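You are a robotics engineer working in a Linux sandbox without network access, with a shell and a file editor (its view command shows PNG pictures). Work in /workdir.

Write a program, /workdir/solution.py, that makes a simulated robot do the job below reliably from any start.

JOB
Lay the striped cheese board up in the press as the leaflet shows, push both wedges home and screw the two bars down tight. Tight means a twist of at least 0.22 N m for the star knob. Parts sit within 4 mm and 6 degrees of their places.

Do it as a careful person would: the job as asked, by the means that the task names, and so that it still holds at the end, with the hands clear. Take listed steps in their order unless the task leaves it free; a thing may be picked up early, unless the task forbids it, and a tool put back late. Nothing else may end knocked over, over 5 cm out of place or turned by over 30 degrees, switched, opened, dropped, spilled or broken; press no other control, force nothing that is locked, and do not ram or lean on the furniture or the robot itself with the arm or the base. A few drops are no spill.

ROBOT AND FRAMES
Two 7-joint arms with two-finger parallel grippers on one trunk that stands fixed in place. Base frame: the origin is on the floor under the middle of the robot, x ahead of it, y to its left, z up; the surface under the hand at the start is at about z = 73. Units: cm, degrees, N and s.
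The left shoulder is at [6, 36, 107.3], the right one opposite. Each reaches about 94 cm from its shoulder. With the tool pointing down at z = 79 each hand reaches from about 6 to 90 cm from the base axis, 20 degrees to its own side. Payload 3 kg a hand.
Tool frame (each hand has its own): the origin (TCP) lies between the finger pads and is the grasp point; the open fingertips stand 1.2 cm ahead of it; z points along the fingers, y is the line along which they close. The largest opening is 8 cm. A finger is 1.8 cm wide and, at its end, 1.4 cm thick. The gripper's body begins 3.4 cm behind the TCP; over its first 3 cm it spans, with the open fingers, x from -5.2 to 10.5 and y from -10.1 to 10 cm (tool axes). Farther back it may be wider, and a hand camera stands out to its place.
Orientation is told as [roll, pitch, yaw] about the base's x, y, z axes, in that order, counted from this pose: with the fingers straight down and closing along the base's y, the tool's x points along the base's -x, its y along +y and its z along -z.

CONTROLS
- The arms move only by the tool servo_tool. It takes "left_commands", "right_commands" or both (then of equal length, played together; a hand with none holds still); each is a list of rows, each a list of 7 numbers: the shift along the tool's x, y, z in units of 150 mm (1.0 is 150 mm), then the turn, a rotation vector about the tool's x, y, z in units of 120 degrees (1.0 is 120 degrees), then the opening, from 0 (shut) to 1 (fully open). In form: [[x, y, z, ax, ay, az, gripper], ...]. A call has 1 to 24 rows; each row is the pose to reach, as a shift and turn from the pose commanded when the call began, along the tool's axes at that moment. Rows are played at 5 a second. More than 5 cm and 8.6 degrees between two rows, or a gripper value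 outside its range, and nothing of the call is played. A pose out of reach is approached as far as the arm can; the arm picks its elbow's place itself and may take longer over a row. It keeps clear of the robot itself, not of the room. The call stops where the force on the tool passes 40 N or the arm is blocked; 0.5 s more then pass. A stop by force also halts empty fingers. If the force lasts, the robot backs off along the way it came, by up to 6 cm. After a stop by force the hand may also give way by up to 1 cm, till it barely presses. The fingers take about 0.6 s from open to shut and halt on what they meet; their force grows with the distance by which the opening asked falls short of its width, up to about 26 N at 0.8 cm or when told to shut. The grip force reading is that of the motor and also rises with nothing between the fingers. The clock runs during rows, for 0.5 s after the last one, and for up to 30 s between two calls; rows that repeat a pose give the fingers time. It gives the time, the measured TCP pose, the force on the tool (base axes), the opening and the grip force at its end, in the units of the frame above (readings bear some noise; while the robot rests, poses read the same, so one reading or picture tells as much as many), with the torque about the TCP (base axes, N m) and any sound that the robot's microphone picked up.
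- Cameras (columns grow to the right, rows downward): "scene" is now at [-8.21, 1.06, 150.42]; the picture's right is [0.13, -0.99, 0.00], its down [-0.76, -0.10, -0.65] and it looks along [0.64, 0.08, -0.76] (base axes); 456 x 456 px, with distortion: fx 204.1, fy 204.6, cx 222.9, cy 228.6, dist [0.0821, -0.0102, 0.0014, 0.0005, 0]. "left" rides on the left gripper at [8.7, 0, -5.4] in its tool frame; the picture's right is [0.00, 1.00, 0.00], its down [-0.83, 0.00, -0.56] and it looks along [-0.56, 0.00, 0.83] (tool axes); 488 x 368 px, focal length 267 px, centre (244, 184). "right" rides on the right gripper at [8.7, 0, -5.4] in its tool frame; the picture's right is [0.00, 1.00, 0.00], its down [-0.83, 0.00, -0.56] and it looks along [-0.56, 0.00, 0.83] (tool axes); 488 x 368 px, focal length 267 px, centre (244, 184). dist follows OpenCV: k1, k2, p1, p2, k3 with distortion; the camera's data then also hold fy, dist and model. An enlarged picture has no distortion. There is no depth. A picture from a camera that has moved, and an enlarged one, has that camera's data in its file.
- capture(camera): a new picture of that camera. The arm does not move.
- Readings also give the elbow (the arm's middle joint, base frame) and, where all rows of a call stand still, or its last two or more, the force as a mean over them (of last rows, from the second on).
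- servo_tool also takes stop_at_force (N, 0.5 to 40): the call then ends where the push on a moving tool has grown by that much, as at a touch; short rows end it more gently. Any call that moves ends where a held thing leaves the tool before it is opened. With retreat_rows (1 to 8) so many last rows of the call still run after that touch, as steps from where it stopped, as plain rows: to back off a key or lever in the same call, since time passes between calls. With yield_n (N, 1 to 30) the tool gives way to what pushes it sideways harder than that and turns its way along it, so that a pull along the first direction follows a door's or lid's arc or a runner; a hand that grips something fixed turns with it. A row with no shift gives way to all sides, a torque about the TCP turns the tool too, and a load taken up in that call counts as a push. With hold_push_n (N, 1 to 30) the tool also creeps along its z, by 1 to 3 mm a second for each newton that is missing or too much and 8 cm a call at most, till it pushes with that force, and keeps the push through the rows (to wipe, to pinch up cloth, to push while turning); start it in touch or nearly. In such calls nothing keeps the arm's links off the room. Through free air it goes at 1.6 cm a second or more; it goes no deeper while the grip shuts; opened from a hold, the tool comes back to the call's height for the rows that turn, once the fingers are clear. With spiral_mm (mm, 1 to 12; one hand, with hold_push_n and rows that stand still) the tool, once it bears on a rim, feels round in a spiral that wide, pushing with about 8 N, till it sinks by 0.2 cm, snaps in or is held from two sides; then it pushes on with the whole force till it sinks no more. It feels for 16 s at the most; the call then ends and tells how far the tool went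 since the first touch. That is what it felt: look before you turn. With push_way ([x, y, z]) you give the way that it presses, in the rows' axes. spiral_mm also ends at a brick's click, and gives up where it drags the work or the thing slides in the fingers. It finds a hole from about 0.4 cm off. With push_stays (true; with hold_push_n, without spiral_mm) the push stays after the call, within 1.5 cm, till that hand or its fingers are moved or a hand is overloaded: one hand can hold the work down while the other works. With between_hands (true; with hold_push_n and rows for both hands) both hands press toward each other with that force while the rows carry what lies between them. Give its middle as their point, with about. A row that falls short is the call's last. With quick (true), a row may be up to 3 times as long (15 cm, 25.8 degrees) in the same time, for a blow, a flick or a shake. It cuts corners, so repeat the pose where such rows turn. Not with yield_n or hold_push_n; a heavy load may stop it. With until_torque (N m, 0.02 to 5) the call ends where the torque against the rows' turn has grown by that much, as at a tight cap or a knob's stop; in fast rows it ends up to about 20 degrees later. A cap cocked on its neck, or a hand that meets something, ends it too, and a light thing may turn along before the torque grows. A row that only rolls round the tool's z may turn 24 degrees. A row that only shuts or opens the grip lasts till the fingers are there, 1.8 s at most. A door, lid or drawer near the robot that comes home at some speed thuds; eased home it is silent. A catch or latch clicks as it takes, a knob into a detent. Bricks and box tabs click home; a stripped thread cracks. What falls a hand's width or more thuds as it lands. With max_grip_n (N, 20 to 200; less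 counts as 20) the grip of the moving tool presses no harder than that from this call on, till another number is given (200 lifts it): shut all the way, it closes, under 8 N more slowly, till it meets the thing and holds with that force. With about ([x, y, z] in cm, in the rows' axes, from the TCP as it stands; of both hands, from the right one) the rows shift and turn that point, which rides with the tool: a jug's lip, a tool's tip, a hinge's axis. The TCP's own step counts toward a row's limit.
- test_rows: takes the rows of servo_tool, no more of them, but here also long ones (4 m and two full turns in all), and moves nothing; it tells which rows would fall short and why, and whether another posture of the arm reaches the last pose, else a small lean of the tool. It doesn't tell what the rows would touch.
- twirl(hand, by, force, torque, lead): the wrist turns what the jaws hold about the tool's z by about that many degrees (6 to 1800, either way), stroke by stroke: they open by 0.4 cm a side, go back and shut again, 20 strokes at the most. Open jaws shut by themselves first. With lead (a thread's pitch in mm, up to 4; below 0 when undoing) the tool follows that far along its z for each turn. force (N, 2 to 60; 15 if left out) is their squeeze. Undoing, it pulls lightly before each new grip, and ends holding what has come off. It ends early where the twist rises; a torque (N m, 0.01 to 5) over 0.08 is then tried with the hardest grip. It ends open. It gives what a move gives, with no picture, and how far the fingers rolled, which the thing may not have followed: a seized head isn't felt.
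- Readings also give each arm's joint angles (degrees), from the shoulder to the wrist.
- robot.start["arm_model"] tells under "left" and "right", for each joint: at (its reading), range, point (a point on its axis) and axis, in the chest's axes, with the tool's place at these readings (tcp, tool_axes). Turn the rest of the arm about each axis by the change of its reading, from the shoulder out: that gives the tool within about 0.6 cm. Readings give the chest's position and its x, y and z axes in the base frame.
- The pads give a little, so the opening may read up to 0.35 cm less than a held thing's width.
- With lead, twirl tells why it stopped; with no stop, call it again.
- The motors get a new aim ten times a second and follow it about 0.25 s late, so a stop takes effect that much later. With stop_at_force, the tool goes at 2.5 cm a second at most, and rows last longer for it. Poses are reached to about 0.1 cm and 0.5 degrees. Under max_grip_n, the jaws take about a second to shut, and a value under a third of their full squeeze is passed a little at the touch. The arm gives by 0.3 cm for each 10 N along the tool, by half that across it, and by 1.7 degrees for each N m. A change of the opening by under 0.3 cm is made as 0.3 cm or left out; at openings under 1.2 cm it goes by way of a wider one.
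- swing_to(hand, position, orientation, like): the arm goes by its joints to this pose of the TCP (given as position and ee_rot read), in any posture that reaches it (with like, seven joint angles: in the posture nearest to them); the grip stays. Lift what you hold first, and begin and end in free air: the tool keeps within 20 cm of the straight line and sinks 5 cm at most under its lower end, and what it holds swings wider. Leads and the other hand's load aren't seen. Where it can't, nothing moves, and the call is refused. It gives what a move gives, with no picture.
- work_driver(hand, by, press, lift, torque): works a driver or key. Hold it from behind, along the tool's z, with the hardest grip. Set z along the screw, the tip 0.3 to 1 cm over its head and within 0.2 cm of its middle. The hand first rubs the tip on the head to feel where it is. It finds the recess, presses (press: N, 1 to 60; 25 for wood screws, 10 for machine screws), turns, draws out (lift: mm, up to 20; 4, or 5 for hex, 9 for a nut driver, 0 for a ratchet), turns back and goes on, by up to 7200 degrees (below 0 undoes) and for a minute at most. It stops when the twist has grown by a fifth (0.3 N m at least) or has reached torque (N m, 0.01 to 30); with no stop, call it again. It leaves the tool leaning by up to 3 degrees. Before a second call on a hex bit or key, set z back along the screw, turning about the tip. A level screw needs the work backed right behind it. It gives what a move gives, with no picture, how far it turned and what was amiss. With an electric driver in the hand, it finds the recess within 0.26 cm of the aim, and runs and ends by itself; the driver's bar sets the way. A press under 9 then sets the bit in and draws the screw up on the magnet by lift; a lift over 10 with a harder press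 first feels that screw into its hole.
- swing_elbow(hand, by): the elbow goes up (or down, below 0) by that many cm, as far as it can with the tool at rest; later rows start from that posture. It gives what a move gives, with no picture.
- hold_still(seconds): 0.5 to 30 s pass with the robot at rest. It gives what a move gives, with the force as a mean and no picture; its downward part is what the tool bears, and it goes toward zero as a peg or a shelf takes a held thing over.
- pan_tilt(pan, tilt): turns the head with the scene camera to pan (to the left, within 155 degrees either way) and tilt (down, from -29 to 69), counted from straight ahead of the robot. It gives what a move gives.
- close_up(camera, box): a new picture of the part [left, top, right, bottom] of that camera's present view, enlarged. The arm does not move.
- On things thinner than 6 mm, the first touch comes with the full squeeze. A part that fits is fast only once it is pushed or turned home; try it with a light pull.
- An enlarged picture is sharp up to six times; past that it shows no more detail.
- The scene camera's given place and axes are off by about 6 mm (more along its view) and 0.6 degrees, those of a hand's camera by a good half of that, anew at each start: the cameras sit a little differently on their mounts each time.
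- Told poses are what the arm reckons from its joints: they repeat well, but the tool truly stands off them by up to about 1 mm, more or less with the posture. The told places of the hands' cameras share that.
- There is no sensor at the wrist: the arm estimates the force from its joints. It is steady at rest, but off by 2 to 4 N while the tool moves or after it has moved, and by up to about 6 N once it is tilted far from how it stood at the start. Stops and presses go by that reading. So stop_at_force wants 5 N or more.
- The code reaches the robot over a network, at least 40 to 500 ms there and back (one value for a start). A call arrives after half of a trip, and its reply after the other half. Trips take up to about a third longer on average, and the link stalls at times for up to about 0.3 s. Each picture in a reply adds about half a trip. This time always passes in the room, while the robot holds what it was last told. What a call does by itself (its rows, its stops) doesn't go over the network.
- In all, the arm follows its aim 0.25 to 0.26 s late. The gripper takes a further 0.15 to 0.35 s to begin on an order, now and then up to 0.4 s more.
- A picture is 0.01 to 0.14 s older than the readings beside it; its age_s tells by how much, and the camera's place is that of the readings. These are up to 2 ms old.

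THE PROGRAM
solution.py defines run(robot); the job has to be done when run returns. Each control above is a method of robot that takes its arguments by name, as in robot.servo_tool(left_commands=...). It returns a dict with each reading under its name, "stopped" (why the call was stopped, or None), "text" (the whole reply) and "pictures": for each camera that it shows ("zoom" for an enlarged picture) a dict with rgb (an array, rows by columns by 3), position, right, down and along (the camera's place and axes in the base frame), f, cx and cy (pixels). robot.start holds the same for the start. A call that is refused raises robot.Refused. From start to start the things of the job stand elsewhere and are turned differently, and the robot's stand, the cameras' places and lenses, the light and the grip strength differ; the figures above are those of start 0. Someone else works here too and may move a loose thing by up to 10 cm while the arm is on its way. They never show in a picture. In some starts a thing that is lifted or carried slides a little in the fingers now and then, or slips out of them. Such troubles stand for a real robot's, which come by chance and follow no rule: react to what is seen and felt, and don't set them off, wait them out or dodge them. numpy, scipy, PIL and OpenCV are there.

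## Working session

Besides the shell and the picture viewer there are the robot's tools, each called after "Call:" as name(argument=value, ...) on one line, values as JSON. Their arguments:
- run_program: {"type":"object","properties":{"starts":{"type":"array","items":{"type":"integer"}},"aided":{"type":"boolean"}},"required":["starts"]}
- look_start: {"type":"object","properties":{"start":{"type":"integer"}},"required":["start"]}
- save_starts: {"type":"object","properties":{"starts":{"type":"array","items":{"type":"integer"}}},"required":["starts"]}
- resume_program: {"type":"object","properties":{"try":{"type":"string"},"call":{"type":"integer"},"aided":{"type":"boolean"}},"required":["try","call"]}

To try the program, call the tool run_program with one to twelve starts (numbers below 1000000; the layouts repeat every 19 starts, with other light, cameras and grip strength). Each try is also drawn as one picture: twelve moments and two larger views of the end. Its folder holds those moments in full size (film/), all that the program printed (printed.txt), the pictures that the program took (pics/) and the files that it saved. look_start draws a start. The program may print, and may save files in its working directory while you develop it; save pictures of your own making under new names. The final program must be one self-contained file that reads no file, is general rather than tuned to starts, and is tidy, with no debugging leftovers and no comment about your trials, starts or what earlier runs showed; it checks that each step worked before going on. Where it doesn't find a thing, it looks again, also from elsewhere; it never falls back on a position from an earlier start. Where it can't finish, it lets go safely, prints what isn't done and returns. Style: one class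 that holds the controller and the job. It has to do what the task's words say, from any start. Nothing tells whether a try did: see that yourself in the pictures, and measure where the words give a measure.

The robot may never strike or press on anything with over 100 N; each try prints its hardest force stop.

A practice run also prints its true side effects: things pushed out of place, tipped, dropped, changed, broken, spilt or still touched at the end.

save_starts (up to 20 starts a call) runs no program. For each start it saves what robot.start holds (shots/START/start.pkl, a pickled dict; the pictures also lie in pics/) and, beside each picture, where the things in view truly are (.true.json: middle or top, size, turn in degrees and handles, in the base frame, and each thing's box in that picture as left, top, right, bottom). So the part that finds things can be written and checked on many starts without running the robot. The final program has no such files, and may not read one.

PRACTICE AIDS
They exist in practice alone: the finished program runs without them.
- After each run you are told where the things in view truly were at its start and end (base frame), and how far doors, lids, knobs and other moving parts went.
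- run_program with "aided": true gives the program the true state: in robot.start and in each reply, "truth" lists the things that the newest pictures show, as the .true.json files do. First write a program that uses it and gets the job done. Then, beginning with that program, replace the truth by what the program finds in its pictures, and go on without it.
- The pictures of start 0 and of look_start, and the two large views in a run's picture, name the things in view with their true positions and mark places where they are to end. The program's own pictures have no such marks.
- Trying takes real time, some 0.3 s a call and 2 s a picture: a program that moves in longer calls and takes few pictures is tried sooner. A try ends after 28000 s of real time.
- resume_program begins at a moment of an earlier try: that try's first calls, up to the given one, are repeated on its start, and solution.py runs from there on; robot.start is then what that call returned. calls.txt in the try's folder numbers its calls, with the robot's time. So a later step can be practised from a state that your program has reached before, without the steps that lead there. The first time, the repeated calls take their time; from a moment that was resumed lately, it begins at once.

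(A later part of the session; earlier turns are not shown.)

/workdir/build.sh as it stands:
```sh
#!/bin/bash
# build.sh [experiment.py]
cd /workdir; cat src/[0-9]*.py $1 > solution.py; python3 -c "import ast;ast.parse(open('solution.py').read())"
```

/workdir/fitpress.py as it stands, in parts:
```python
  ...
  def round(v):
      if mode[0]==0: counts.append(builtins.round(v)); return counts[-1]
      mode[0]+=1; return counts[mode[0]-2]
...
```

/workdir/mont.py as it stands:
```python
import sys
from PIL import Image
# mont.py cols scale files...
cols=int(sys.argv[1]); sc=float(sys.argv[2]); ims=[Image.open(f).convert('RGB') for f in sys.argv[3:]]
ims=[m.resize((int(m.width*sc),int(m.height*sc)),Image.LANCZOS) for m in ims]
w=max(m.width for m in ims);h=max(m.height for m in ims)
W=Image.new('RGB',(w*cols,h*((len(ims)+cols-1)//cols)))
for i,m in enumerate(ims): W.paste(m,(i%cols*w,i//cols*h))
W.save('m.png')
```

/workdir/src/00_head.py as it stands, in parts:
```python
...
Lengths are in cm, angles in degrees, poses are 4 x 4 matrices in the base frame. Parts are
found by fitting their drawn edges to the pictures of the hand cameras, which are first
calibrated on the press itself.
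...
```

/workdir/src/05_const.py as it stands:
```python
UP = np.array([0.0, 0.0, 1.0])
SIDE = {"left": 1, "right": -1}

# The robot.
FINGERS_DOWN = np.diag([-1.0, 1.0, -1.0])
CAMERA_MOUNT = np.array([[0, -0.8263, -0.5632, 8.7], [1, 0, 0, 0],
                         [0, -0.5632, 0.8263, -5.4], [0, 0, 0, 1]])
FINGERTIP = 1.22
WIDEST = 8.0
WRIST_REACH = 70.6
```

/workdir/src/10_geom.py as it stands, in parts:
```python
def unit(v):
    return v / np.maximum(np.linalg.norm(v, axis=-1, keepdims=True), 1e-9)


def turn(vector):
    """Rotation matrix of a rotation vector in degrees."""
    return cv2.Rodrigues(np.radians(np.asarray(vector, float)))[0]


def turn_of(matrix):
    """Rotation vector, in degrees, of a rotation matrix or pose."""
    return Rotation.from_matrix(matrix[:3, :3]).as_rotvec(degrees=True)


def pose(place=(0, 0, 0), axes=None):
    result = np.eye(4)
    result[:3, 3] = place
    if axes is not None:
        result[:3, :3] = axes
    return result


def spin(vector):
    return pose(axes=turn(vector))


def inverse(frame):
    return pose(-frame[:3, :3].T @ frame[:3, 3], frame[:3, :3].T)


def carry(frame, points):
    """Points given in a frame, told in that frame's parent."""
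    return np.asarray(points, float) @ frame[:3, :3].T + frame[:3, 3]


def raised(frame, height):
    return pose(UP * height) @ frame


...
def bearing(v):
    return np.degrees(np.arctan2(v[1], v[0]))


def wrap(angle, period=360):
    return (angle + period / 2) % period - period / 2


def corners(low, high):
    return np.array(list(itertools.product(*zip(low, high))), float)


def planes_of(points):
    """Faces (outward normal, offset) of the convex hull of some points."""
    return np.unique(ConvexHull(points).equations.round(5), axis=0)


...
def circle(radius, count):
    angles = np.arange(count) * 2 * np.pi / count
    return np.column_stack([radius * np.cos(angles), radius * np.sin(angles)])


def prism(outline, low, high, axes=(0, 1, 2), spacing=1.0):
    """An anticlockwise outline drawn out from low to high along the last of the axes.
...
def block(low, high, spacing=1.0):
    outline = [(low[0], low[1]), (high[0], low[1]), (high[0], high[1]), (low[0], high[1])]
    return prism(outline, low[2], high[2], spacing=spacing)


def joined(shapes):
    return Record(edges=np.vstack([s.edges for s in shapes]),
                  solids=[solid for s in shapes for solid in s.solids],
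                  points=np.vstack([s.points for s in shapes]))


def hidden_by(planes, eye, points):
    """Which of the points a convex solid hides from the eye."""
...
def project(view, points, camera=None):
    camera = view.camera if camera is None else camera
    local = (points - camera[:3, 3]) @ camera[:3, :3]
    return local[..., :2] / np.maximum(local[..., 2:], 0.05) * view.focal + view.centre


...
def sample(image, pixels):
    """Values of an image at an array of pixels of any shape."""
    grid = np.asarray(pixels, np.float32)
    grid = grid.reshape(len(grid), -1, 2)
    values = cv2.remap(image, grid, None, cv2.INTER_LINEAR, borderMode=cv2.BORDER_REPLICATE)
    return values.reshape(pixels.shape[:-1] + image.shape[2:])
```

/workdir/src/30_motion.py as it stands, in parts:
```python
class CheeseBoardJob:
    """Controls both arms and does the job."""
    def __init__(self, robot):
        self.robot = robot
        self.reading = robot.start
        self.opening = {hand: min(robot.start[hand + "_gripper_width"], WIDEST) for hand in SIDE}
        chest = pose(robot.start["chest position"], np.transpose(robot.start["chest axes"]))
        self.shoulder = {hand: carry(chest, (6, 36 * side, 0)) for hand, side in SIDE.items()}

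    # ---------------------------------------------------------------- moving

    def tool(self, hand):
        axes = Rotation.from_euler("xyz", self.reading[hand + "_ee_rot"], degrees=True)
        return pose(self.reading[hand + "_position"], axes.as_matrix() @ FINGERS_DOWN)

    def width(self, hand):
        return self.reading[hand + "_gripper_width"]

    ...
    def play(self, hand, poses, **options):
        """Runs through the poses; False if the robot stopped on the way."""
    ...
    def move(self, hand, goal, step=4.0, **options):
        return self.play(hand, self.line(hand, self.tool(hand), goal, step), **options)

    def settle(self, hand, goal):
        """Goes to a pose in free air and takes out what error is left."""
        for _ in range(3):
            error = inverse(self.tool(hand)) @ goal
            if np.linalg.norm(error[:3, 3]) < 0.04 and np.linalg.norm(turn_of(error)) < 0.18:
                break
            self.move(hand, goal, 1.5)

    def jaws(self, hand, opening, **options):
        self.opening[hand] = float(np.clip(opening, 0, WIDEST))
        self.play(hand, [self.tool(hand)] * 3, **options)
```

View /workdir/m.png

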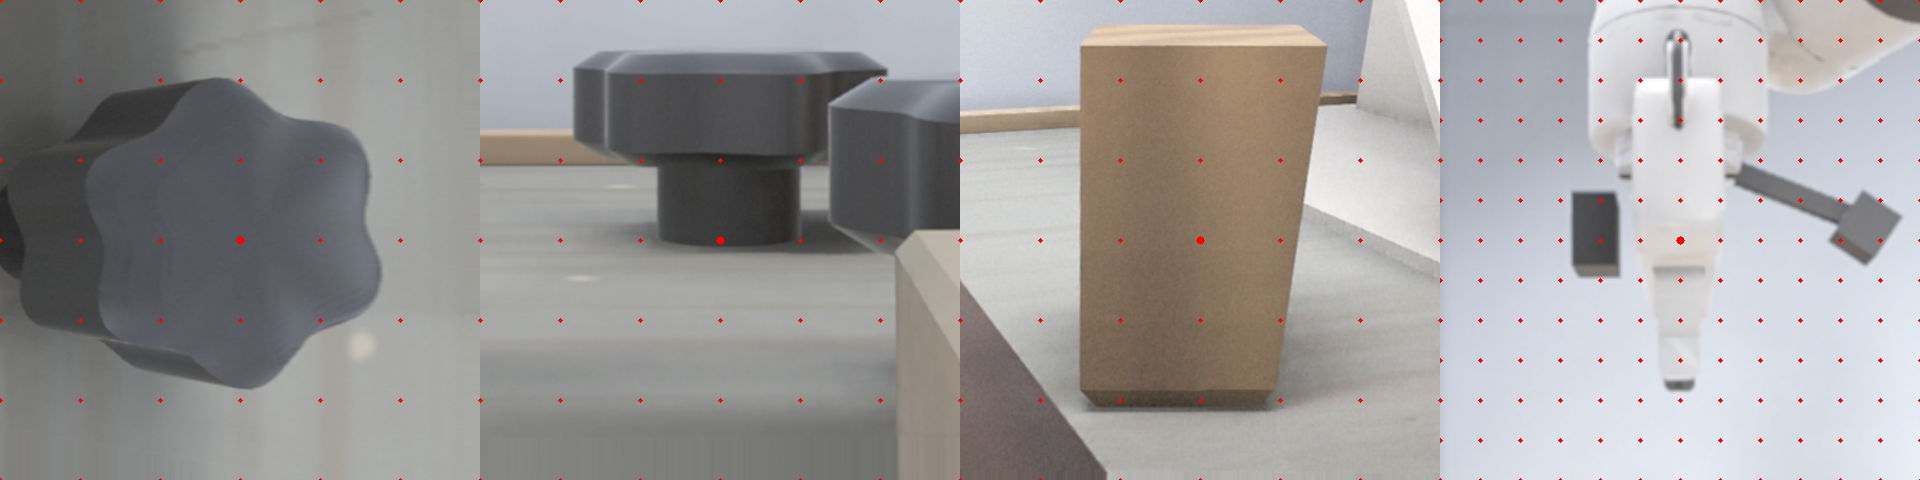

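```bash
cd /workdir
cat > src/20_shapes.py <<'E'

def press_shape():
    """The press about the middle of its floor: strips lie along x, the pockets are at -y."""
    shapes = [prism([(-13.68, 0), (-10.74, 0), (-11.05, 1.95), (-13.68, 1.95)],
                    -12.45, 12.45, (1, 2, 0)),
              block((-12.45, FENCE, 0), (12.45, 13.67, 1.9)),
              block((11.14, -10.74, 0), (12.45, FENCE, 1.05)),
              block((-12.45, -10.74, 0), (-11.14, FENCE, 1.05))]
    shapes += [block((x - 0.22, -11.05, 0), (x + 0.22, -10, 1.85)) for x in (-5.4, -1.2, 1.2, 5.4)]
    shapes += [prism(circle(0.39, 12) + stud, 1.9, STUD_TOP - 0.07) for stud in STUDS]
    press = joined(shapes)
    x, y, z = np.abs(press.edges[:, 0].T)
    press.edges = press.edges[(z > 0.05) | ((x < 12) & (y < 13))]
    press.solids.append(planes_of(corners((-12.45, -13.68, -PRESS_FOOT), (12.45, 13.67, 0))))
    return press


def beam_shape(length, width, height):
    half = np.array([length, width, height]) / 2
    return Record(**vars(block(-half, half, 1.3)), half=half)


def wedge_shape():
    """The wedge stands on its thin end; its sloped face looks along +x."""
    side = [(-1.55, -2.07), (0.92, -2.07), (1.55, 2.3), (-1.55, 2.3)]
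    wedge = prism(side, -1.8, 1.8, (0, 2, 1), spacing=0.55)
    wedge.points = np.vstack([wedge.points, corners((-1.33, -1.58, -2.3), (0.7, 1.58, -2.3))])
    return Record(**vars(wedge), half=np.array([1.55, 1.8, 2.3]))


def knob_shape():
    """The knob stands on its hub, with a lobe along x."""
    star = circle(1, 36) * (1.75 + 0.13 * np.cos(np.arange(36) * np.pi / 3))[:, None]
    head = prism(star, 0.0, 1.03, spacing=2)
    head.solids = prism(circle(1.6, 12), 0.0, 1.03).solids
    head.edges = head.edges[np.abs(head.edges[:, 1, 2]) < 0.01]
    knob = joined([head, prism(circle(0.9, 12), -1.15, 0.0)])
    return Record(**vars(knob), half=np.array([1.85, 1.7, 1.15]))

E
cat >> src/05_const.py <<'E'

# The press, about the middle of its floor.
FENCE = 11.2
PRESS_FOOT = 2.72
STUD_TOP = 5.2
STUDS = [(8.22, 12.27), (8.22, -12.27), (-8.22, 12.27), (-8.22, -12.27)]
POCKETS = [(3.3, -9.8), (-3.3, -9.8)]
E
cat > src/40_see.py <<'E'

    # ---------------------------------------------------------------- seeing

    def picture(self, hand, around=None, margin=1.15):
        """A view from a hand's camera, enlarged about the given points if there are any."""
        if around is None:
            self.reading = self.robot.capture(camera=hand)
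            return self.view_of(self.reading["pictures"][hand], hand)
        whole = self.robot.start["pictures"][hand]
        size = np.array(whole["rgb"].shape[1::-1])
        lens = Record(focal=whole["f"], centre=np.array([whole["cx"], whole["cy"]]))
        pixels = np.clip(project(lens, around, self.tool(hand) @ CAMERA_MOUNT), 0, size)
        half = size / 2 * np.clip((np.ptp(pixels, axis=0) / size).max() * margin, 0.25, 1)
        middle = np.clip((pixels.min(0) + pixels.max(0)) / 2, half, size - half)
        box = np.r_[middle - half, middle + half].round().astype(int).tolist()
        self.reading = self.robot.close_up(camera=hand, box=box)
        return self.view_of(self.reading["pictures"]["zoom"], hand)

    def view_of(self, picture, hand=None):
        """A picture in Lab colours with its camera and a mask of what the fingers leave free."""
        told = pose(picture["position"],
                    np.transpose([picture["right"], picture["down"], picture["along"]]))
        rgb = np.asarray(picture["rgb"], np.float32) / 255
        balanced = np.clip(rgb * np.float32(self.balance.get(hand, 1)), 0, 1)
        view = Record(told=told, camera=told @ self.mount_error.get(hand, pose()), rgb=rgb,
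                      focal=picture["f"], centre=np.array([picture["cx"], picture["cy"]]) - 0.5,
                      lab=cv2.GaussianBlur(cv2.cvtColor(balanced, cv2.COLOR_RGB2Lab), (0, 0), 0.7),
                      free=np.zeros(rgb.shape[:2], np.uint8))
        view.free[3:-3, 3:-3] = 1
        for side in (-1, 1) if hand else ():
            pad = self.width(hand) / 2
            finger = np.vstack([corners((-1.1, pad - 0.1, -1), (1.05, pad + 1.5, 1.3)),
                                corners((-1.3, pad, -4), (1.3, pad + 2.9, -3))]) * (1, side, 1)
            pixels = project(view, finger, inverse(self.tool(hand)) @ view.camera)
            cv2.fillConvexPoly(view.free, cv2.convexHull(pixels.astype(np.int32)), 0)
        return view

    @staticmethod
    def in_sight(view, points, blockers=()):
        eye = view.camera[:3, 3]
        seen = sample(view.free, project(view, points)) > 0
        seen &= (points - eye) @ view.camera[:3, 2] > 2
        for planes in blockers:
            seen &= ~hidden_by(planes, eye, points)
        return seen

    def visible_edges(self, view, shape, at, blockers=()):
        """The shape's outline and sharp edges that the view should show."""
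        eye = carry(inverse(at), view.camera[:3, 3])
        points, _, one, other = shape.edges.transpose(1, 0, 2)
        facing = [np.sum(normals * (eye - points), 1) > 0 for normals in (one, other)]
        shown = (facing[0] != facing[1]) | (facing[0] & (np.sum(one * other, 1) < 0.6))
        for planes in shape.solids:
            shown &= ~hidden_by(planes, eye, points)
        return shape.edges[shown & self.in_sight(view, carry(at, points), blockers)]

    @staticmethod
    def match_edges(view, edges, at, reach):
        """Looks up to reach pixels across each edge sample for a step in colour."""
        start, middle, end = (project(view, carry(at, edges[:, 0] + k * edges[:, 1]))
                              for k in (-1, 0, 1))
        across = unit(end - start)[:, ::-1] * (1, -1)
        offsets = np.arange(-round(2 * reach) - 3, round(2 * reach) + 4) / 2
        grid = (middle[:, None, None] + across[:, None, None] * offsets[:, None, None]
                + (end - start)[:, None, None] * np.linspace(-0.35, 0.35, 4)[:, None])
        profile = sample(view.lab, grid).sum(2) / 4
        steps = np.linalg.norm(profile[:, 2:] - profile[:, :-2], axis=2)
        before, peak, after, offsets = steps[:, :-2], steps[:, 1:-1], steps[:, 2:], offsets[2:-2]
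        strength = (peak >= after) * (peak > before) * peak ** 2 / (peak ** 2 + 2.0 ** 2)
        best = np.arange(len(edges)), np.argmax(strength * np.exp(-1.2 * (offsets / reach) ** 2), 1)
        bend = np.minimum(before[best] - 2 * peak[best] + after[best], -1e-6)
        offset = offsets[best[1]] + np.clip(0.25 * (before[best] - after[best]) / bend, -0.3, 0.3)
        return Record(across=across, offset=offset, strength=strength[best])

    @staticmethod
    def edge_slopes(view, points, across, frame):
        """Pixels by which points move across their edges per cm and degree of a frame's motion."""
        local = carry(inverse(view.camera), points)
        slope = np.column_stack([across, -np.sum(across * local[:, :2], 1) / local[:, 2]])
        slope = (slope * view.focal / local[:, 2:]) @ view.camera[:3, :3].T @ frame[:3, :3]
        return np.hstack([slope, np.radians(np.cross(carry(inverse(frame), points), slope))])

    def fit(self, views, shape, at, reach=0.6, stiffness=FREE, blockers=(), rounds=7):
        """Draws a shape onto the edges in the views from up to reach cm away.

        The stiffness holds it back, along and about the base axes, at the pose it came with.
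        """
        travel, stiffness, sights = np.zeros(6), np.array(stiffness, float), []
        for count in range(rounds):
            if count % 3 == 0:
                sights = [(view, self.visible_edges(view, shape, at, blockers)) for view in views]
            normal, pull = np.diag(stiffness + DAMPING), -stiffness * travel
            for view, edges in sights:
                if len(edges) < 4:
                    continue
                widest = reach * view.focal / np.linalg.norm(view.camera[:3, 3] - at[:3, 3])
                pixels = 2 * max(widest / 2, 1) ** max(1 - count / (rounds - 1.5), 0)
                found = self.match_edges(view, edges, at, pixels)
                weight = found.strength / (1 + (2.5 * found.offset / pixels) ** 2)
                slopes = self.edge_slopes(view, carry(at, edges[:, 0]), found.across,
                                          pose(at[:3, 3]))
                normal += slopes.T @ (slopes * weight[:, None])
                pull += slopes.T @ (weight * found.offset)
            step = np.linalg.solve(normal, pull)
            travel += step
            at = pose(at[:3, 3] + step[:3], turn(step[3:]) @ at[:3, :3])
        return at

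    def support(self, views, shape, at, blockers=(), slack=1.3):
        """The share, 0 to 1, of the shape's visible edges that the views do show."""
        shares = [np.zeros(4)]
        for view in views:
            edges = self.visible_edges(view, shape, at, blockers)
            if len(edges):
                found = self.match_edges(view, edges, at, 2 * slack)
                shares.append(found.strength * np.exp(-(found.offset / slack) ** 2))
        return np.concatenate(shares).mean()
E
python3 - <<'E'
import re
p='/workdir/src/30_motion.py'; s=open(p).read()
s=s.replace("""side in SIDE.items()}
""","""side in SIDE.items()}
        self.mount_error = {}
        self.balance = {}
""",1); open(p,'w').write(s)
E
cat >> src/05_const.py <<'E'

# How firmly a fit is held at its first pose, along and about the base axes.
FREE = (0, 0, 0, 0, 0, 0)
LEVEL = (0, 0, 0, 1e6, 1e6, 0)
SLIDING = (0, 0, 1e7, 1e6, 1e6, 0)
DAMPING = np.array([20, 20, 20, 0.05, 0.05, 0.05])
E
cat > e2.py <<'E'

np.set_printoptions(precision=2,suppress=True,linewidth=200)
def run(robot):
    j=CheeseBoardJob(robot); H=j.hand_pose; P=np.array([66.35,1.25,76.92])
    cal={'right':[-0.248,-0.003,0.069,-0.215,-0.198,-0.269],'left':[0.42,-0.297,0.163,-0.1,0.131,-0.255]}
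    j.mount_error={h:pose(c[:3],turn(c[3:])) for h,c in cal.items()}
    def say(h,n):
        r=j.reading; print(n,r['t'],r[h+'_position'],r[h+'_ee_rot'][2],r[h+'_force'],r[h+'_ft_torque'],r[h+'_gripper_width'],(r['stopped'] or '')[:90],{k:v for k,v in r.items() if k not in robot.start and 'allow' not in k})
    for h,y,sx in (('right',-28.8,8.22),('left',31.2,-8.22)):
        yw=-90*SIDE[h]; j.opening[h]=4
        j.move(h,H([53,y,88],yw)); j.settle(h,H([53,y,79],yw)); j.move(h,H([53,y,76.2],yw),.5,stop_at_force=8); j.jaws(h,0); say(h,'bar')
        j.move(h,H([53,y,87],yw),2); j.move(h,H(P+[sx,0,10],yw)); j.settle(h,H(P+[sx,0,7.8],yw)); say(h,'over')
        j.move(h,H(P+[sx,0,3.9],yw),.25,stop_at_force=6); say(h,'down'); j.jaws(h,4); j.move(h,H(P+[sx,0,14],yw))
        j.move(h,H([55,35*SIDE[h],100],0))
    K=knob_shape()
    for h,p,st,yw in (('right',(67.5,-40.5),STUDS[3],0),('left',(84.9,42.5),STUDS[2],0)):
        j.opening[h]=8; V=[]
        for dy in (0,-7*SIDE[h]):
            j.move(h,H([p[0]-6,p[1]+dy,92],0)); V.append(j.picture(h,corners((p[0]-5,p[1]-5,74),(p[0]+5,p[1]+5,77))))
        c=[j.fit(V,K,pose([p[0]+a,p[1]+b,75.35],turn([0,0,y])),.8,SLIDING) for a in(-1.5,0,1.5) for b in(-1.5,0,1.5) for y in(0,20,40)]
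        at=max(c,key=lambda a:j.support(V,K,a)); at=j.fit(V,K,at,.2,LEVEL); print('knob',at[:3,3],turn_of(at),j.support(V,K,at))
        x,y=at[:2,3]; g=wrap(bearing(at[:,0])-(90 if h=='right' else 0),60)+(90 if h=='right' else 0)
        if h=='right': g=wrap(bearing(at[:,0])+70,60)-70
        print(g); j.opening[h]=5
        j.move(h,H([x,y,90],g)); j.settle(h,H([x,y,79],g)); j.move(h,H([x,y,76.2],g),.5,stop_at_force=8); say(h,'at'); j.jaws(h,0); say(h,'knob')
        j.move(h,H([x-1,y,88],g),2); yw=-90*SIDE[h]
        j.move(h,H(P+[*st,11],yw)); j.settle(h,H(P+[*st,7.9],yw)); j.picture(h)
        j.move(h,H(P+[*st,6.5],yw),.15,stop_at_force=5); say(h,'down')
        for k in range(5):
            j.reading=robot.twirl(hand=h,by=720,force=15,torque=.3,lead=1.25); say(h,'twirl'); print(j.reading['text'].split('head pan')[1][20:], j.reading['text'].split('\nt:')[0][:300])
            if k==0: j.picture(h)
            if 'rose' in j.reading['text'] or j.reading['stopped']: break
        j.picture(h); j.opening[h]=6; j.move(h,raised(j.tool(h),8)); j.move(h,H([55,35*SIDE[h],100],0))
E
./build.sh e2.py
```

```text
(no output)
```

Call:
resume_program(try="007_start3", call=304, aided=true)

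```text
start 3: the program crashed; ended at 630 s after 32 calls; force stops 0; side effects: none; picture: runs/008_start3/film.png
truly, at the start (base frame, cm): brown hardwood strip middle [68.5, 18.8, 75.3], turned -91.0 degrees; cream hardwood strip middle [44.2, -16.6, 74.1], turned -4.0 degrees; red hardwood strip middle [69.1, 28.0, 75.3], turned -90.0 degrees; cream hardwood strip middle [68.5, 23.4, 75.3], turned -91.0 degrees; orange hardwood strip middle [68.8, -16.4, 75.3], turned -89.0 degrees; brown hardwood strip middle [69.1, -30.2, 75.3], turned -90.0 degrees; orange hardwood strip middle [68.5, 37.2, 75.3], turned -91.0 degrees; cream hardwood strip middle [68.8, -21.0, 75.3], turned -89.0 degrees; red hardwood strip middle [69.1, -34.8, 75.3], turned -90.0 degrees; cream hardwood strip middle [68.5, 41.8, 75.3], turned -91.0 degrees; brown hardwood strip middle [68.8, 32.6, 75.3], turned -89.0 degrees; oak wedge middle [81.1, -25.3, 76.5], turned 112.0 degrees; oak wedge middle [84.0, -38.4, 76.5], turned -79.0 degrees; clamping bar middle [53.0, 31.2, 75.4], turned -90.0 degrees; clamping bar middle [53.0, -28.8, 75.4], turned -90.0 degrees; star knob middle [93.7, 40.3, 75.3], turned -53.0 degrees
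truly, at the end (base frame, cm): brown hardwood strip middle [66.4, 11.3, 78.0], turned -90.0 degrees; cream hardwood strip middle [66.4, -4.1, 78.0], turned -90.0 degrees; red hardwood strip middle [66.2, 8.1, 78.0], turned -90.0 degrees; cream hardwood strip middle [66.3, 9.5, 78.0], turned -90.0 degrees; orange hardwood strip middle [66.4, 0.5, 78.0], turned -90.0 degrees; brown hardwood strip middle [66.4, -5.9, 78.0], turned -90.0 degrees; orange hardwood strip middle [66.4, 4.9, 78.0], turned -90.0 degrees; cream hardwood strip middle [66.4, -1.3, 78.0], turned -90.0 degrees; red hardwood strip middle [66.4, -2.7, 78.0], turned -90.0 degrees; cream hardwood strip middle [66.4, 6.7, 78.0], turned -90.0 degrees; brown hardwood strip middle [66.4, 2.7, 78.0], turned -90.0 degrees; oak wedge middle [69.6, -8.6, 79.2], turned -90.0 degrees; oak wedge middle [63.0, -8.6, 79.2], turned -89.0 degrees; clamping bar middle [58.0, 1.3, 80.3], turned -90.0 degrees; clamping bar middle [74.5, 1.3, 80.3], turned -90.0 degrees; star knob middle [93.7, 40.3, 75.3], turned -53.0 degrees
bar 576.8 [52.99, -28.83, 76.14] 89.9 [0.1, 2.3, 3.7] [-0.09, 0.39, 0.11] 2.58  {'left_mean force': [0.49, 1.18, 0.3], 'right_mean force': [1.01, 1.4, 2.17]}
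over 585.0 [74.56, 1.25, 84.79] 89.9 [0.8, 2.9, -0.2] [-0.33, 0.14, 0.04] 2.55  {}
down 589.3 [74.54, 1.25, 81.09] 90.3 [0.3, -0.3, 2.4] [-0.2, 0.0, 0.19] 2.55 stopped in row 16 (right hand): the force on the tool changed by as much as was asked; the {'stopped in row 16 (right hand)': "the force on the tool changed by as much as was asked; the commanded pose now lies on the row's line, as far along as the tool got"}
bar 607.1 [53.0, 31.14, 76.19] -89.9 [1.7, 0.8, 0.1] [-0.05, 0.15, 0.19] 2.58  {'left_mean force': [1.5, 0.87, 0.66], 'right_mean force': [0.66, 3.3, 0.81]}
over 616.5 [58.2, 1.28, 84.73] -90.2 [0.4, 2.2, 0.0] [-0.13, 0.09, 0.23] 2.55  {}
down 620.9 [58.08, 1.26, 81.08] -90.1 [1.2, 0.0, 1.6] [0.03, -0.03, 0.22] 2.55 stopped in row 16 (left hand): the force on the tool changed by as much as was asked; the  {'stopped in row 16 (left hand)': "the force on the tool changed by as much as was asked; the commanded pose now lies on the row's line, as far along as the tool got"}
Traceback (most recent call last):
  File "solution.py", line 436, in run
    j.move(h,H([p[0]-6,p[1]+dy,92],0)); V.append(j.picture(h,corners((p[0]-5,p[1]-5,74),(p[0]+5,p[1]+5,77))))
                                                 ~~~~~~~~~^^^^^^^^^^^^^^^^^^^^^^^^^^^^^^^^^^^^^^^^^^^^^^^^^^
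  File "solution.py", line 317, in picture
    return self.view_of(self.reading["pictures"]["zoom"], hand)
           ~~~~~~~~~~~~^^^^^^^^^^^^^^^^^^^^^^^^^^^^^^^^^^^^^^^^
  File "solution.py", line 331, in view_of
    pad = self.width(hand) / 2
          ~~~~~~~~~~^^^^^^
  File "solution.py", line 234, in width
    return self.reading[hand + "_gripper_width"]
           ~~~~~~~~~~~~^^^^^^^^^^^^^^^^^^^^^^^^^
KeyError: 'right_gripper_width'
```

```bash
cd /workdir; ls runs; head -c 2500 runs/008*/printed.txt;  python3 mont.py 4 .8 $(ls runs/008*/pics/*_{right,zoom,left}.png | tail -10| sed '2d;7d')
```

```text
002_start0
003_start0
004_start3
005_start3
006_start3
007_start3
008_start3
bar 576.8 [52.99, -28.83, 76.14] 89.9 [0.1, 2.3, 3.7] [-0.09, 0.39, 0.11] 2.58  {'left_mean force': [0.49, 1.18, 0.3], 'right_mean force': [1.01, 1.4, 2.17]}
over 585.0 [74.56, 1.25, 84.79] 89.9 [0.8, 2.9, -0.2] [-0.33, 0.14, 0.04] 2.55  {}
down 589.3 [74.54, 1.25, 81.09] 90.3 [0.3, -0.3, 2.4] [-0.2, 0.0, 0.19] 2.55 stopped in row 16 (right hand): the force on the tool changed by as much as was asked; the {'stopped in row 16 (right hand)': "the force on the tool changed by as much as was asked; the commanded pose now lies on the row's line, as far along as the tool got"}
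bar 607.1 [53.0, 31.14, 76.19] -89.9 [1.7, 0.8, 0.1] [-0.05, 0.15, 0.19] 2.58  {'left_mean force': [1.5, 0.87, 0.66], 'right_mean force': [0.66, 3.3, 0.81]}
over 616.5 [58.2, 1.28, 84.73] -90.2 [0.4, 2.2, 0.0] [-0.13, 0.09, 0.23] 2.55  {}
down 620.9 [58.08, 1.26, 81.08] -90.1 [1.2, 0.0, 1.6] [0.03, -0.03, 0.22] 2.55 stopped in row 16 (left hand): the force on the tool changed by as much as was asked; the  {'stopped in row 16 (left hand)': "the force on the tool changed by as much as was asked; the commanded pose now lies on the row's line, as far along as the tool got"}
Traceback (most recent call last):
  File "solution.py", line 436, in run
    j.move(h,H([p[0]-6,p[1]+dy,92],0)); V.append(j.picture(h,corners((p[0]-5,p[1]-5,74),(p[0]+5,p[1]+5,77))))
                                                 ~~~~~~~~~^^^^^^^^^^^^^^^^^^^^^^^^^^^^^^^^^^^^^^^^^^^^^^^^^^
  File "solution.py", line 317, in picture
    return self.view_of(self.reading["pictures"]["zoom"], hand)
           ~~~~~~~~~~~~^^^^^^^^^^^^^^^^^^^^^^^^^^^^^^^^^^^^^^^^
  File "solution.py", line 331, in view_of
    pad = self.width(hand) / 2
          ~~~~~~~~~~^^^^^^
  File "solution.py", line 234, in width
    return self.reading[hand + "_gripper_width"]
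           ~~~~~~~~~~~~^^^^^^^^^^^^^^^^^^^^^^^^^
KeyError: 'right_gripper_width'ls: cannot access 'runs/008*/pics/*_left.png': No such file or directory
```

View /workdir/m.png

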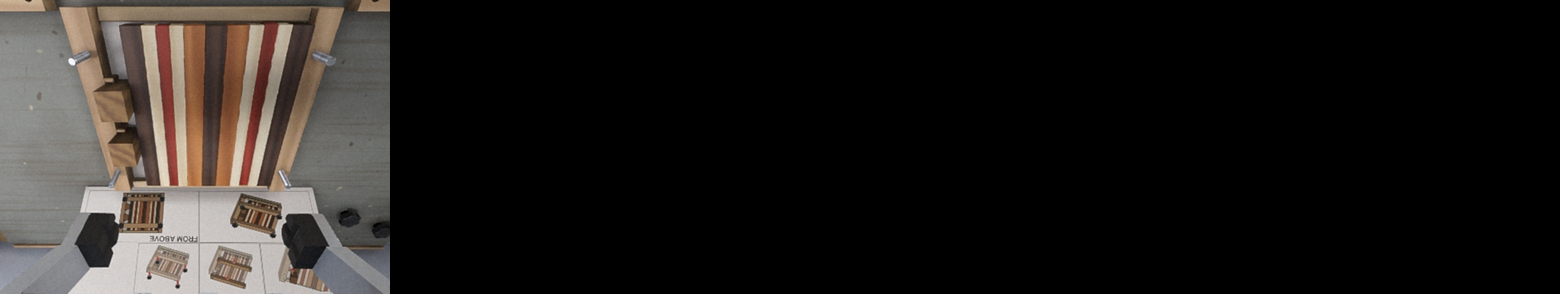

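```bash
cd /workdir; python3 - <<'E'
p='/workdir/src/40_see.py'; s=open(p).read()
s=s.replace('''            self.reading = self.robot.capture(camera=hand)
            return self.view_of(self.reading["pictures"][hand], hand)''','''            return self.view_of(self.robot.capture(camera=hand)["pictures"][hand], hand)''')
s=s.replace('''        self.reading = self.robot.close_up(camera=hand, box=box)
        return self.view_of(self.reading["pictures"]["zoom"], hand)''','''        return self.view_of(self.robot.close_up(camera=hand, box=box)["pictures"]["zoom"], hand)''')
open(p,'w').write(s)
E
sed -i "s/,{k:v for k,v in r.items() if k not in robot.start and 'allow' not in k})/,{k:v for k,v in r.items() if k not in robot.start and not any(w in k for w in ('allow','mean','stopped in'))})/" e2.py; ./build.sh e2.py
```

```text
(no output)
```

Call:
resume_program(try="007_start3", call=304)

```text
start 3: the program crashed; ended at 665 s after 51 calls; force stops 2, the hardest at 49 N; side effects: none; picture: runs/009_start3/film.png
truly, at the start (base frame, cm): brown hardwood strip middle [68.5, 18.8, 75.3], turned -91.0 degrees; cream hardwood strip middle [44.2, -16.6, 74.1], turned -4.0 degrees; red hardwood strip middle [69.1, 28.0, 75.3], turned -90.0 degrees; cream hardwood strip middle [68.5, 23.4, 75.3], turned -91.0 degrees; orange hardwood strip middle [68.8, -16.4, 75.3], turned -89.0 degrees; brown hardwood strip middle [69.1, -30.2, 75.3], turned -90.0 degrees; orange hardwood strip middle [68.5, 37.2, 75.3], turned -91.0 degrees; cream hardwood strip middle [68.8, -21.0, 75.3], turned -89.0 degrees; red hardwood strip middle [69.1, -34.8, 75.3], turned -90.0 degrees; cream hardwood strip middle [68.5, 41.8, 75.3], turned -91.0 degrees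; brown hardwood strip middle [68.8, 32.6, 75.3], turned -89.0 degrees; oak wedge middle [81.1, -25.3, 76.5], turned 112.0 degrees; oak wedge middle [84.0, -38.4, 76.5], turned -79.0 degrees; clamping bar middle [53.0, 31.2, 75.4], turned -90.0 degrees; clamping bar middle [53.0, -28.8, 75.4], turned -90.0 degrees; star knob middle [93.7, 40.3, 75.3], turned -53.0 degrees
truly, at the end (base frame, cm): brown hardwood strip middle [66.4, 11.3, 78.0], turned -90.0 degrees; cream hardwood strip middle [66.4, -4.1, 78.0], turned -90.0 degrees; red hardwood strip middle [66.2, 8.1, 78.0], turned -90.0 degrees; cream hardwood strip middle [66.3, 9.5, 78.0], turned -90.0 degrees; orange hardwood strip middle [66.4, 0.5, 78.0], turned -90.0 degrees; brown hardwood strip middle [66.4, -5.9, 78.0], turned -90.0 degrees; orange hardwood strip middle [66.4, 4.9, 78.0], turned -90.0 degrees; cream hardwood strip middle [66.4, -1.3, 78.0], turned -90.0 degrees; red hardwood strip middle [66.4, -2.7, 78.0], turned -90.0 degrees; cream hardwood strip middle [66.4, 6.7, 78.0], turned -90.0 degrees; brown hardwood strip middle [66.4, 2.7, 78.0], turned -90.0 degrees; oak wedge middle [69.6, -8.6, 79.2], turned -90.0 degrees; oak wedge middle [63.0, -8.6, 79.2], turned -89.0 degrees; clamping bar middle [58.1, 1.2, 80.3], turned -90.0 degrees; clamping bar middle [74.6, 1.3, 80.3], turned -90.0 degrees; star knob middle [93.7, 40.3, 75.3], turned -53.0 degrees
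bar 576.8 [53.01, -28.77, 76.17] 90.0 [0.8, 2.0, 0.9] [-0.18, 0.26, -0.06] 2.58  {}
over 583.3 [74.57, 1.27, 84.71] 89.9 [-0.6, 1.8, 1.8] [-0.22, 0.08, 0.05] 2.55  {}
down 587.4 [74.59, 1.28, 81.1] 90.3 [-2.6, 0.1, 5.9] [-0.14, -0.18, 0.1] 2.55  {}
bar 605.8 [52.96, 31.26, 76.16] -89.9 [-0.6, 0.6, 1.7] [0.32, -0.03, 0.33] 2.58  {}
over 613.6 [58.21, 1.19, 84.72] -89.8 [0.0, 1.6, -1.6] [-0.07, -0.02, 0.24] 2.55  {}
down 618.0 [58.16, 1.25, 81.07] -90.1 [0.9, 0.8, 1.0] [0.04, 0.13, 0.15] 2.55 stopped in row 16 (left hand): the force on the tool changed by as much as was asked; the  {}
knob [ 69.08 -42.34  75.56] [-0.   -0.   38.73] 0.35438652425482337
-81.26980848703121
at 638.2 [69.45, -42.37, 79.96] -82.3 [0.3, 3.5, 5.9] [-0.3, 0.18, -0.08] 4.95 stopped in row 2 (right hand): the force on the tool passed its limit at 49 N (the reading {'stops so far': '2, the hardest at 49 N'}
knob 640.6 [69.46, -42.38, 79.98] -82.2 [-0.3, 3.8, 8.7] [-0.46, 0.24, -0.09] 0.0  {'stops so far': '2, the hardest at 49 N'}
down 654.8 [58.2, -11.0, 83.43] 89.8 [0.2, 1.6, 1.8] [-0.21, -0.04, 0.05] 0.0  {'stops so far': '2, the hardest at 49 N'}
twirl 657.1 [58.21, -11.01, 83.43] 89.8 [0.3, 1.8, 1.7] [-0.21, -0.02, 0.04] 0.0 the jaws are shut, and hold nothing {'stops so far': '2, the hardest at 49 N', 'fingers rolled': 0.0, 'strokes': 0}
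stops so far: 2, the hardest at 49 N
fingers rolled: 0.0
strokes: 0
stopped: the jaws are shut, and hold nothing t: 657.1
left_position: [54.93, 34.98, 100.0]
left_ee_rot: [-0.1, -0.3, 0.1]
left_force: [1.3, 0.7, 0.9]
left_mean force: [1.3, 0.66, 0.93]
left_ft_torque: [0.08, 0.1, 0.12]
left_gripper_width: 3.96
left_grip_force: 0.0
left_joint angles: [1.5, -4.8, -0.3, 135.6, 0.1, 48.9, 1.2]
left_elbow: [11.6, 3
Traceback (most recent call last):
  File "solution.py", line 434, in run
    j.move(h,H([p[0]-6,p[1]+dy,92],0)); V.append(j.picture(h,corners((p[0]-5,p[1]-5,74),(p[0]+5,p[1]+5,77))))
                                                 ~~~~~~~~~^^^^^^^^^^^^^^^^^^^^^^^^^^^^^^^^^^^^^^^^^^^^^^^^^^
  File "solution.py", line 308, in picture
    whole = self.robot.start["pictures"][hand]
            ~~~~~~~~~~~~~~~~~~~~~~~~~~~~^^^^^^
KeyError: 'left'
```

```bash
cd /workdir; tail -n +7 runs/009*/printed.txt | head -c 2200;  python3 mont.py 4 .8 $(ls runs/009*/pics/*_{right,zoom,left}.png | tail -10| sed '2d;7d')
```

```text
knob [ 69.08 -42.34  75.56] [-0.   -0.   38.73] 0.35438652425482337
-81.26980848703121
at 638.2 [69.45, -42.37, 79.96] -82.3 [0.3, 3.5, 5.9] [-0.3, 0.18, -0.08] 4.95 stopped in row 2 (right hand): the force on the tool passed its limit at 49 N (the reading {'stops so far': '2, the hardest at 49 N'}
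knob 640.6 [69.46, -42.38, 79.98] -82.2 [-0.3, 3.8, 8.7] [-0.46, 0.24, -0.09] 0.0  {'stops so far': '2, the hardest at 49 N'}
down 654.8 [58.2, -11.0, 83.43] 89.8 [0.2, 1.6, 1.8] [-0.21, -0.04, 0.05] 0.0  {'stops so far': '2, the hardest at 49 N'}
twirl 657.1 [58.21, -11.01, 83.43] 89.8 [0.3, 1.8, 1.7] [-0.21, -0.02, 0.04] 0.0 the jaws are shut, and hold nothing {'stops so far': '2, the hardest at 49 N', 'fingers rolled': 0.0, 'strokes': 0}
stops so far: 2, the hardest at 49 N
fingers rolled: 0.0
strokes: 0
stopped: the jaws are shut, and hold nothing t: 657.1
left_position: [54.93, 34.98, 100.0]
left_ee_rot: [-0.1, -0.3, 0.1]
left_force: [1.3, 0.7, 0.9]
left_mean force: [1.3, 0.66, 0.93]
left_ft_torque: [0.08, 0.1, 0.12]
left_gripper_width: 3.96
left_grip_force: 0.0
left_joint angles: [1.5, -4.8, -0.3, 135.6, 0.1, 48.9, 1.2]
left_elbow: [11.6, 3
Traceback (most recent call last):
  File "solution.py", line 434, in run
    j.move(h,H([p[0]-6,p[1]+dy,92],0)); V.append(j.picture(h,corners((p[0]-5,p[1]-5,74),(p[0]+5,p[1]+5,77))))
                                                 ~~~~~~~~~^^^^^^^^^^^^^^^^^^^^^^^^^^^^^^^^^^^^^^^^^^^^^^^^^^
  File "solution.py", line 308, in picture
    whole = self.robot.start["pictures"][hand]
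            ~~~~~~~~~~~~~~~~~~~~~~~~~~~~^^^^^^
KeyError: 'left'ls: cannot access 'runs/009*/pics/*_left.png': No such file or directory
```

View /workdir/m.png

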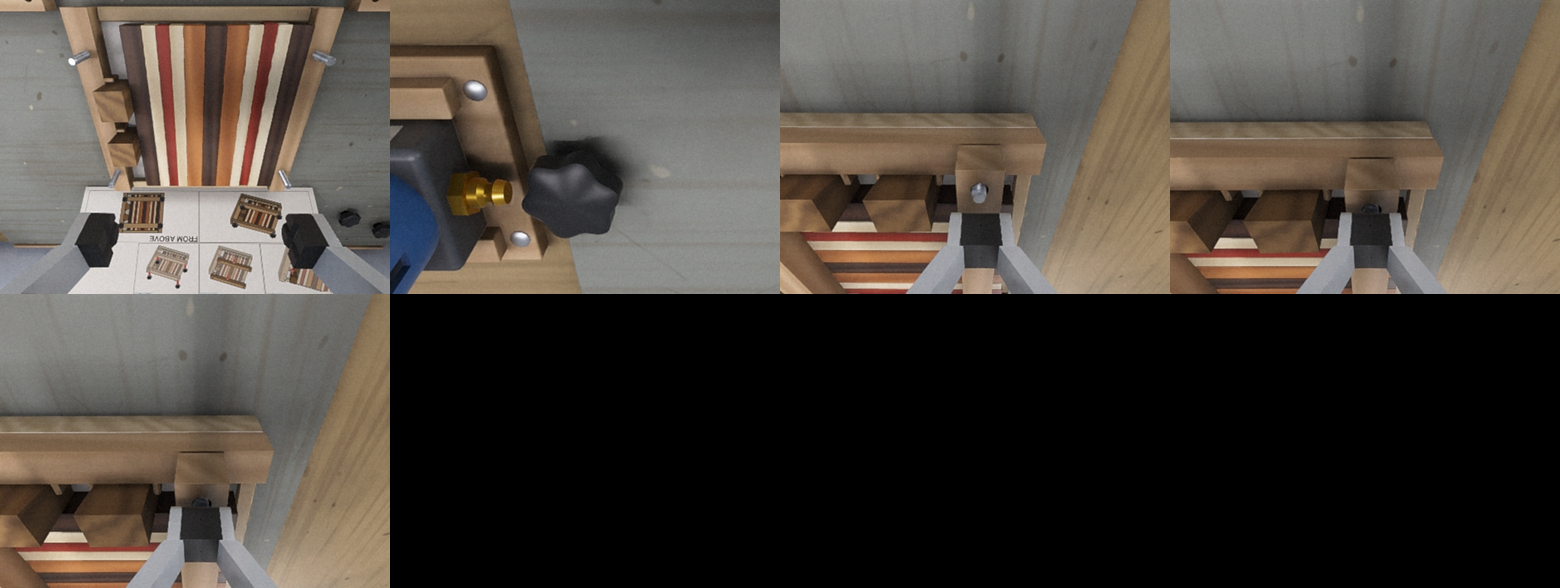

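```bash
cd /workdir; python3 - <<'E'
p='/workdir/src/40_see.py'; s=open(p).read()
s=s.replace('''whole = self.robot.start["pictures"][hand]''','''whole = self.whole_picture[hand]''')
s=s.replace('''free=np.zeros(rgb.shape[:2], np.uint8))''','''free=np.zeros(rgb.shape[:2], np.uint8), grain=None)''')
s+='''
    @staticmethod
    def grain(view, blur):
        """Edges of a view, strong and weak alike, as the cosine and sine of twice their angle."""
        if view.grain is None:
            right, down = (cv2.Sobel(view.lab, -1, *way, scale=0.125) for way in ((1, 0), (0, 1)))
            doubled = np.dstack([np.sum(right ** 2 - down ** 2, 2), np.sum(2 * right * down, 2)])
            size = np.linalg.norm(doubled, axis=2)
            strongest = cv2.dilate(size, np.ones((5, 5)))
            view.grain = doubled * (view.free / (strongest + 2.0 ** 2))[..., None]
        return cv2.GaussianBlur(view.grain, (0, 0), blur) * np.float32(np.hypot(blur, 0.8) / 0.8)

    def hunt(self, views, shape, guesses, span, step, keep, blockers=()):
        """Shifts each guessed pose over a grid; gives the few poses that meet most edges."""
        shifts = np.array(list(itertools.product(
            *(np.arange(-round(s / step), round(s / step) + 1) * step for s in span))))
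        grains = [self.grain(view, max(0.7 * step * view.focal / np.linalg.norm(
            view.camera[:3, 3] - guesses[0][:3, 3]), 0.8)) for view in views]
        found = []
        for guess in guesses:
            total, count = np.zeros(len(shifts)), 20
            for view, grain in zip(views, grains):
                edges = self.visible_edges(view, shape, guess, blockers)[::2]
                if len(edges) == 0:
                    continue
                points = carry(guess, edges[:, 0])
                u, v = unit(project(view, carry(guess, edges[:, 0] + edges[:, 1]))
                            - project(view, points)).T
                local = (np.float32(carry(inverse(view.camera), points))[:, None]
                         + np.float32(shifts @ view.camera[:3, :3]))
                pixels = local[..., :2] * (view.focal / local[..., 2:]) + np.float32(view.centre)
                total += np.einsum("esk,ke->s", sample(grain, pixels),
                                   np.float32([v * v - u * u, -2 * u * v]))
                count += len(edges)
            found.append((total.max() / count, pose(shifts[total.argmax()]) @ guess))
        return [at for _, at in sorted(found, key=lambda pair: -pair[0])[:keep]]
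'''
open(p,'w').write(s)
p='/workdir/src/30_motion.py'; s=open(p).read()
s=s.replace("""        self.mount_error = {}
""","""        self.whole_picture = {hand: robot.capture(camera=hand)["pictures"][hand] for hand in SIDE}
        self.mount_error = {}
""",1); open(p,'w').write(s)
p='/workdir/e2.py'; s=open(p).read()
s=s.replace("(('right',(67.5,-40.5),STUDS[3],0),('left',(84.9,42.5),STUDS[2],0))","(('left',(86,42.5),STUDS[2],0),('left',(89,32),STUDS[3],0))")
a=s.index("            j.move(h,H([p[0]-6"); b=s.index("        j.move(h,H(P+[*st,11]")
s=s[:a]+'''            j.move(h,H([p[0]-8,p[1]+dy+7,92],0,[0,-10,0])); V.append(j.picture(h,corners((p[0]-5,p[1]-5,74),(p[0]+5,p[1]+5,77))))
        c=[j.fit(V,K,a,.4,LEVEL) for a in j.hunt(V,K,[pose([*p,75.35],turn([0,0,y])) for y in (0,15,30,45)],(3,3,0),.25,3)]
        at=max(c,key=lambda a:j.support(V,K,a)); print('knob',at[:3,3],turn_of(at),j.support(V,K,at))
        x,y=at[:2,3]; g=wrap(bearing(at[:,0]),60); L=turn([0,0,g])@[0,-22,0]; j.opening[h]=5
        c=np.array([x,y,76.05])
        j.move(h,H(c+[0,0,6],g,L)); j.settle(h,H(c+[0,0,3],g,L)); j.move(h,H(c,g,L),.5,stop_at_force=8); say(h,'at'); j.jaws(h,0); say(h,'knob')
        j.move(h,H(c+[0,0,5],g,L),2); c[0]=70; j.move(h,H(c+[0,0,5],g,L));j.settle(h,H(c+[0,0,1],g,L)); j.move(h,H(c,g,L),.3); j.jaws(h,4.4); j.move(h,H(c+[0,0,.2],g)); j.settle(h,H(c+[0,0,.2],g)); j.jaws(h,0); say(h,'knob')
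        j.move(h,H(c+[0,0,11],g),2); yw=-90*SIDE[h]
'''+s[b:]
s=s.replace("; print(j.reading['text'].split('head pan')[1][20:], j.reading['text'].split('\\nt:')[0][:300])","; print(j.reading['stopped'])").replace("range(5)","range(7)")
s=s.replace("j.picture(h); j.opening[h]=6;","j.picture(h); extra(j,h,say); j.jaws(h,5);")
s+='''
def extra(j,h,say):
    j.jaws(h,0,max_grip_n=200); say(h,'regrip')
    for t in (.15,.25,.35):
        T=j.tool(h); j.play(h,[T@spin([0,0,k*1.5]) for k in range(1,16)],until_torque=t); say(h,'until %.2f'%t)
'''
open(p,'w').write(s)
E
./build.sh e2.py
```

```text
(no output)
```

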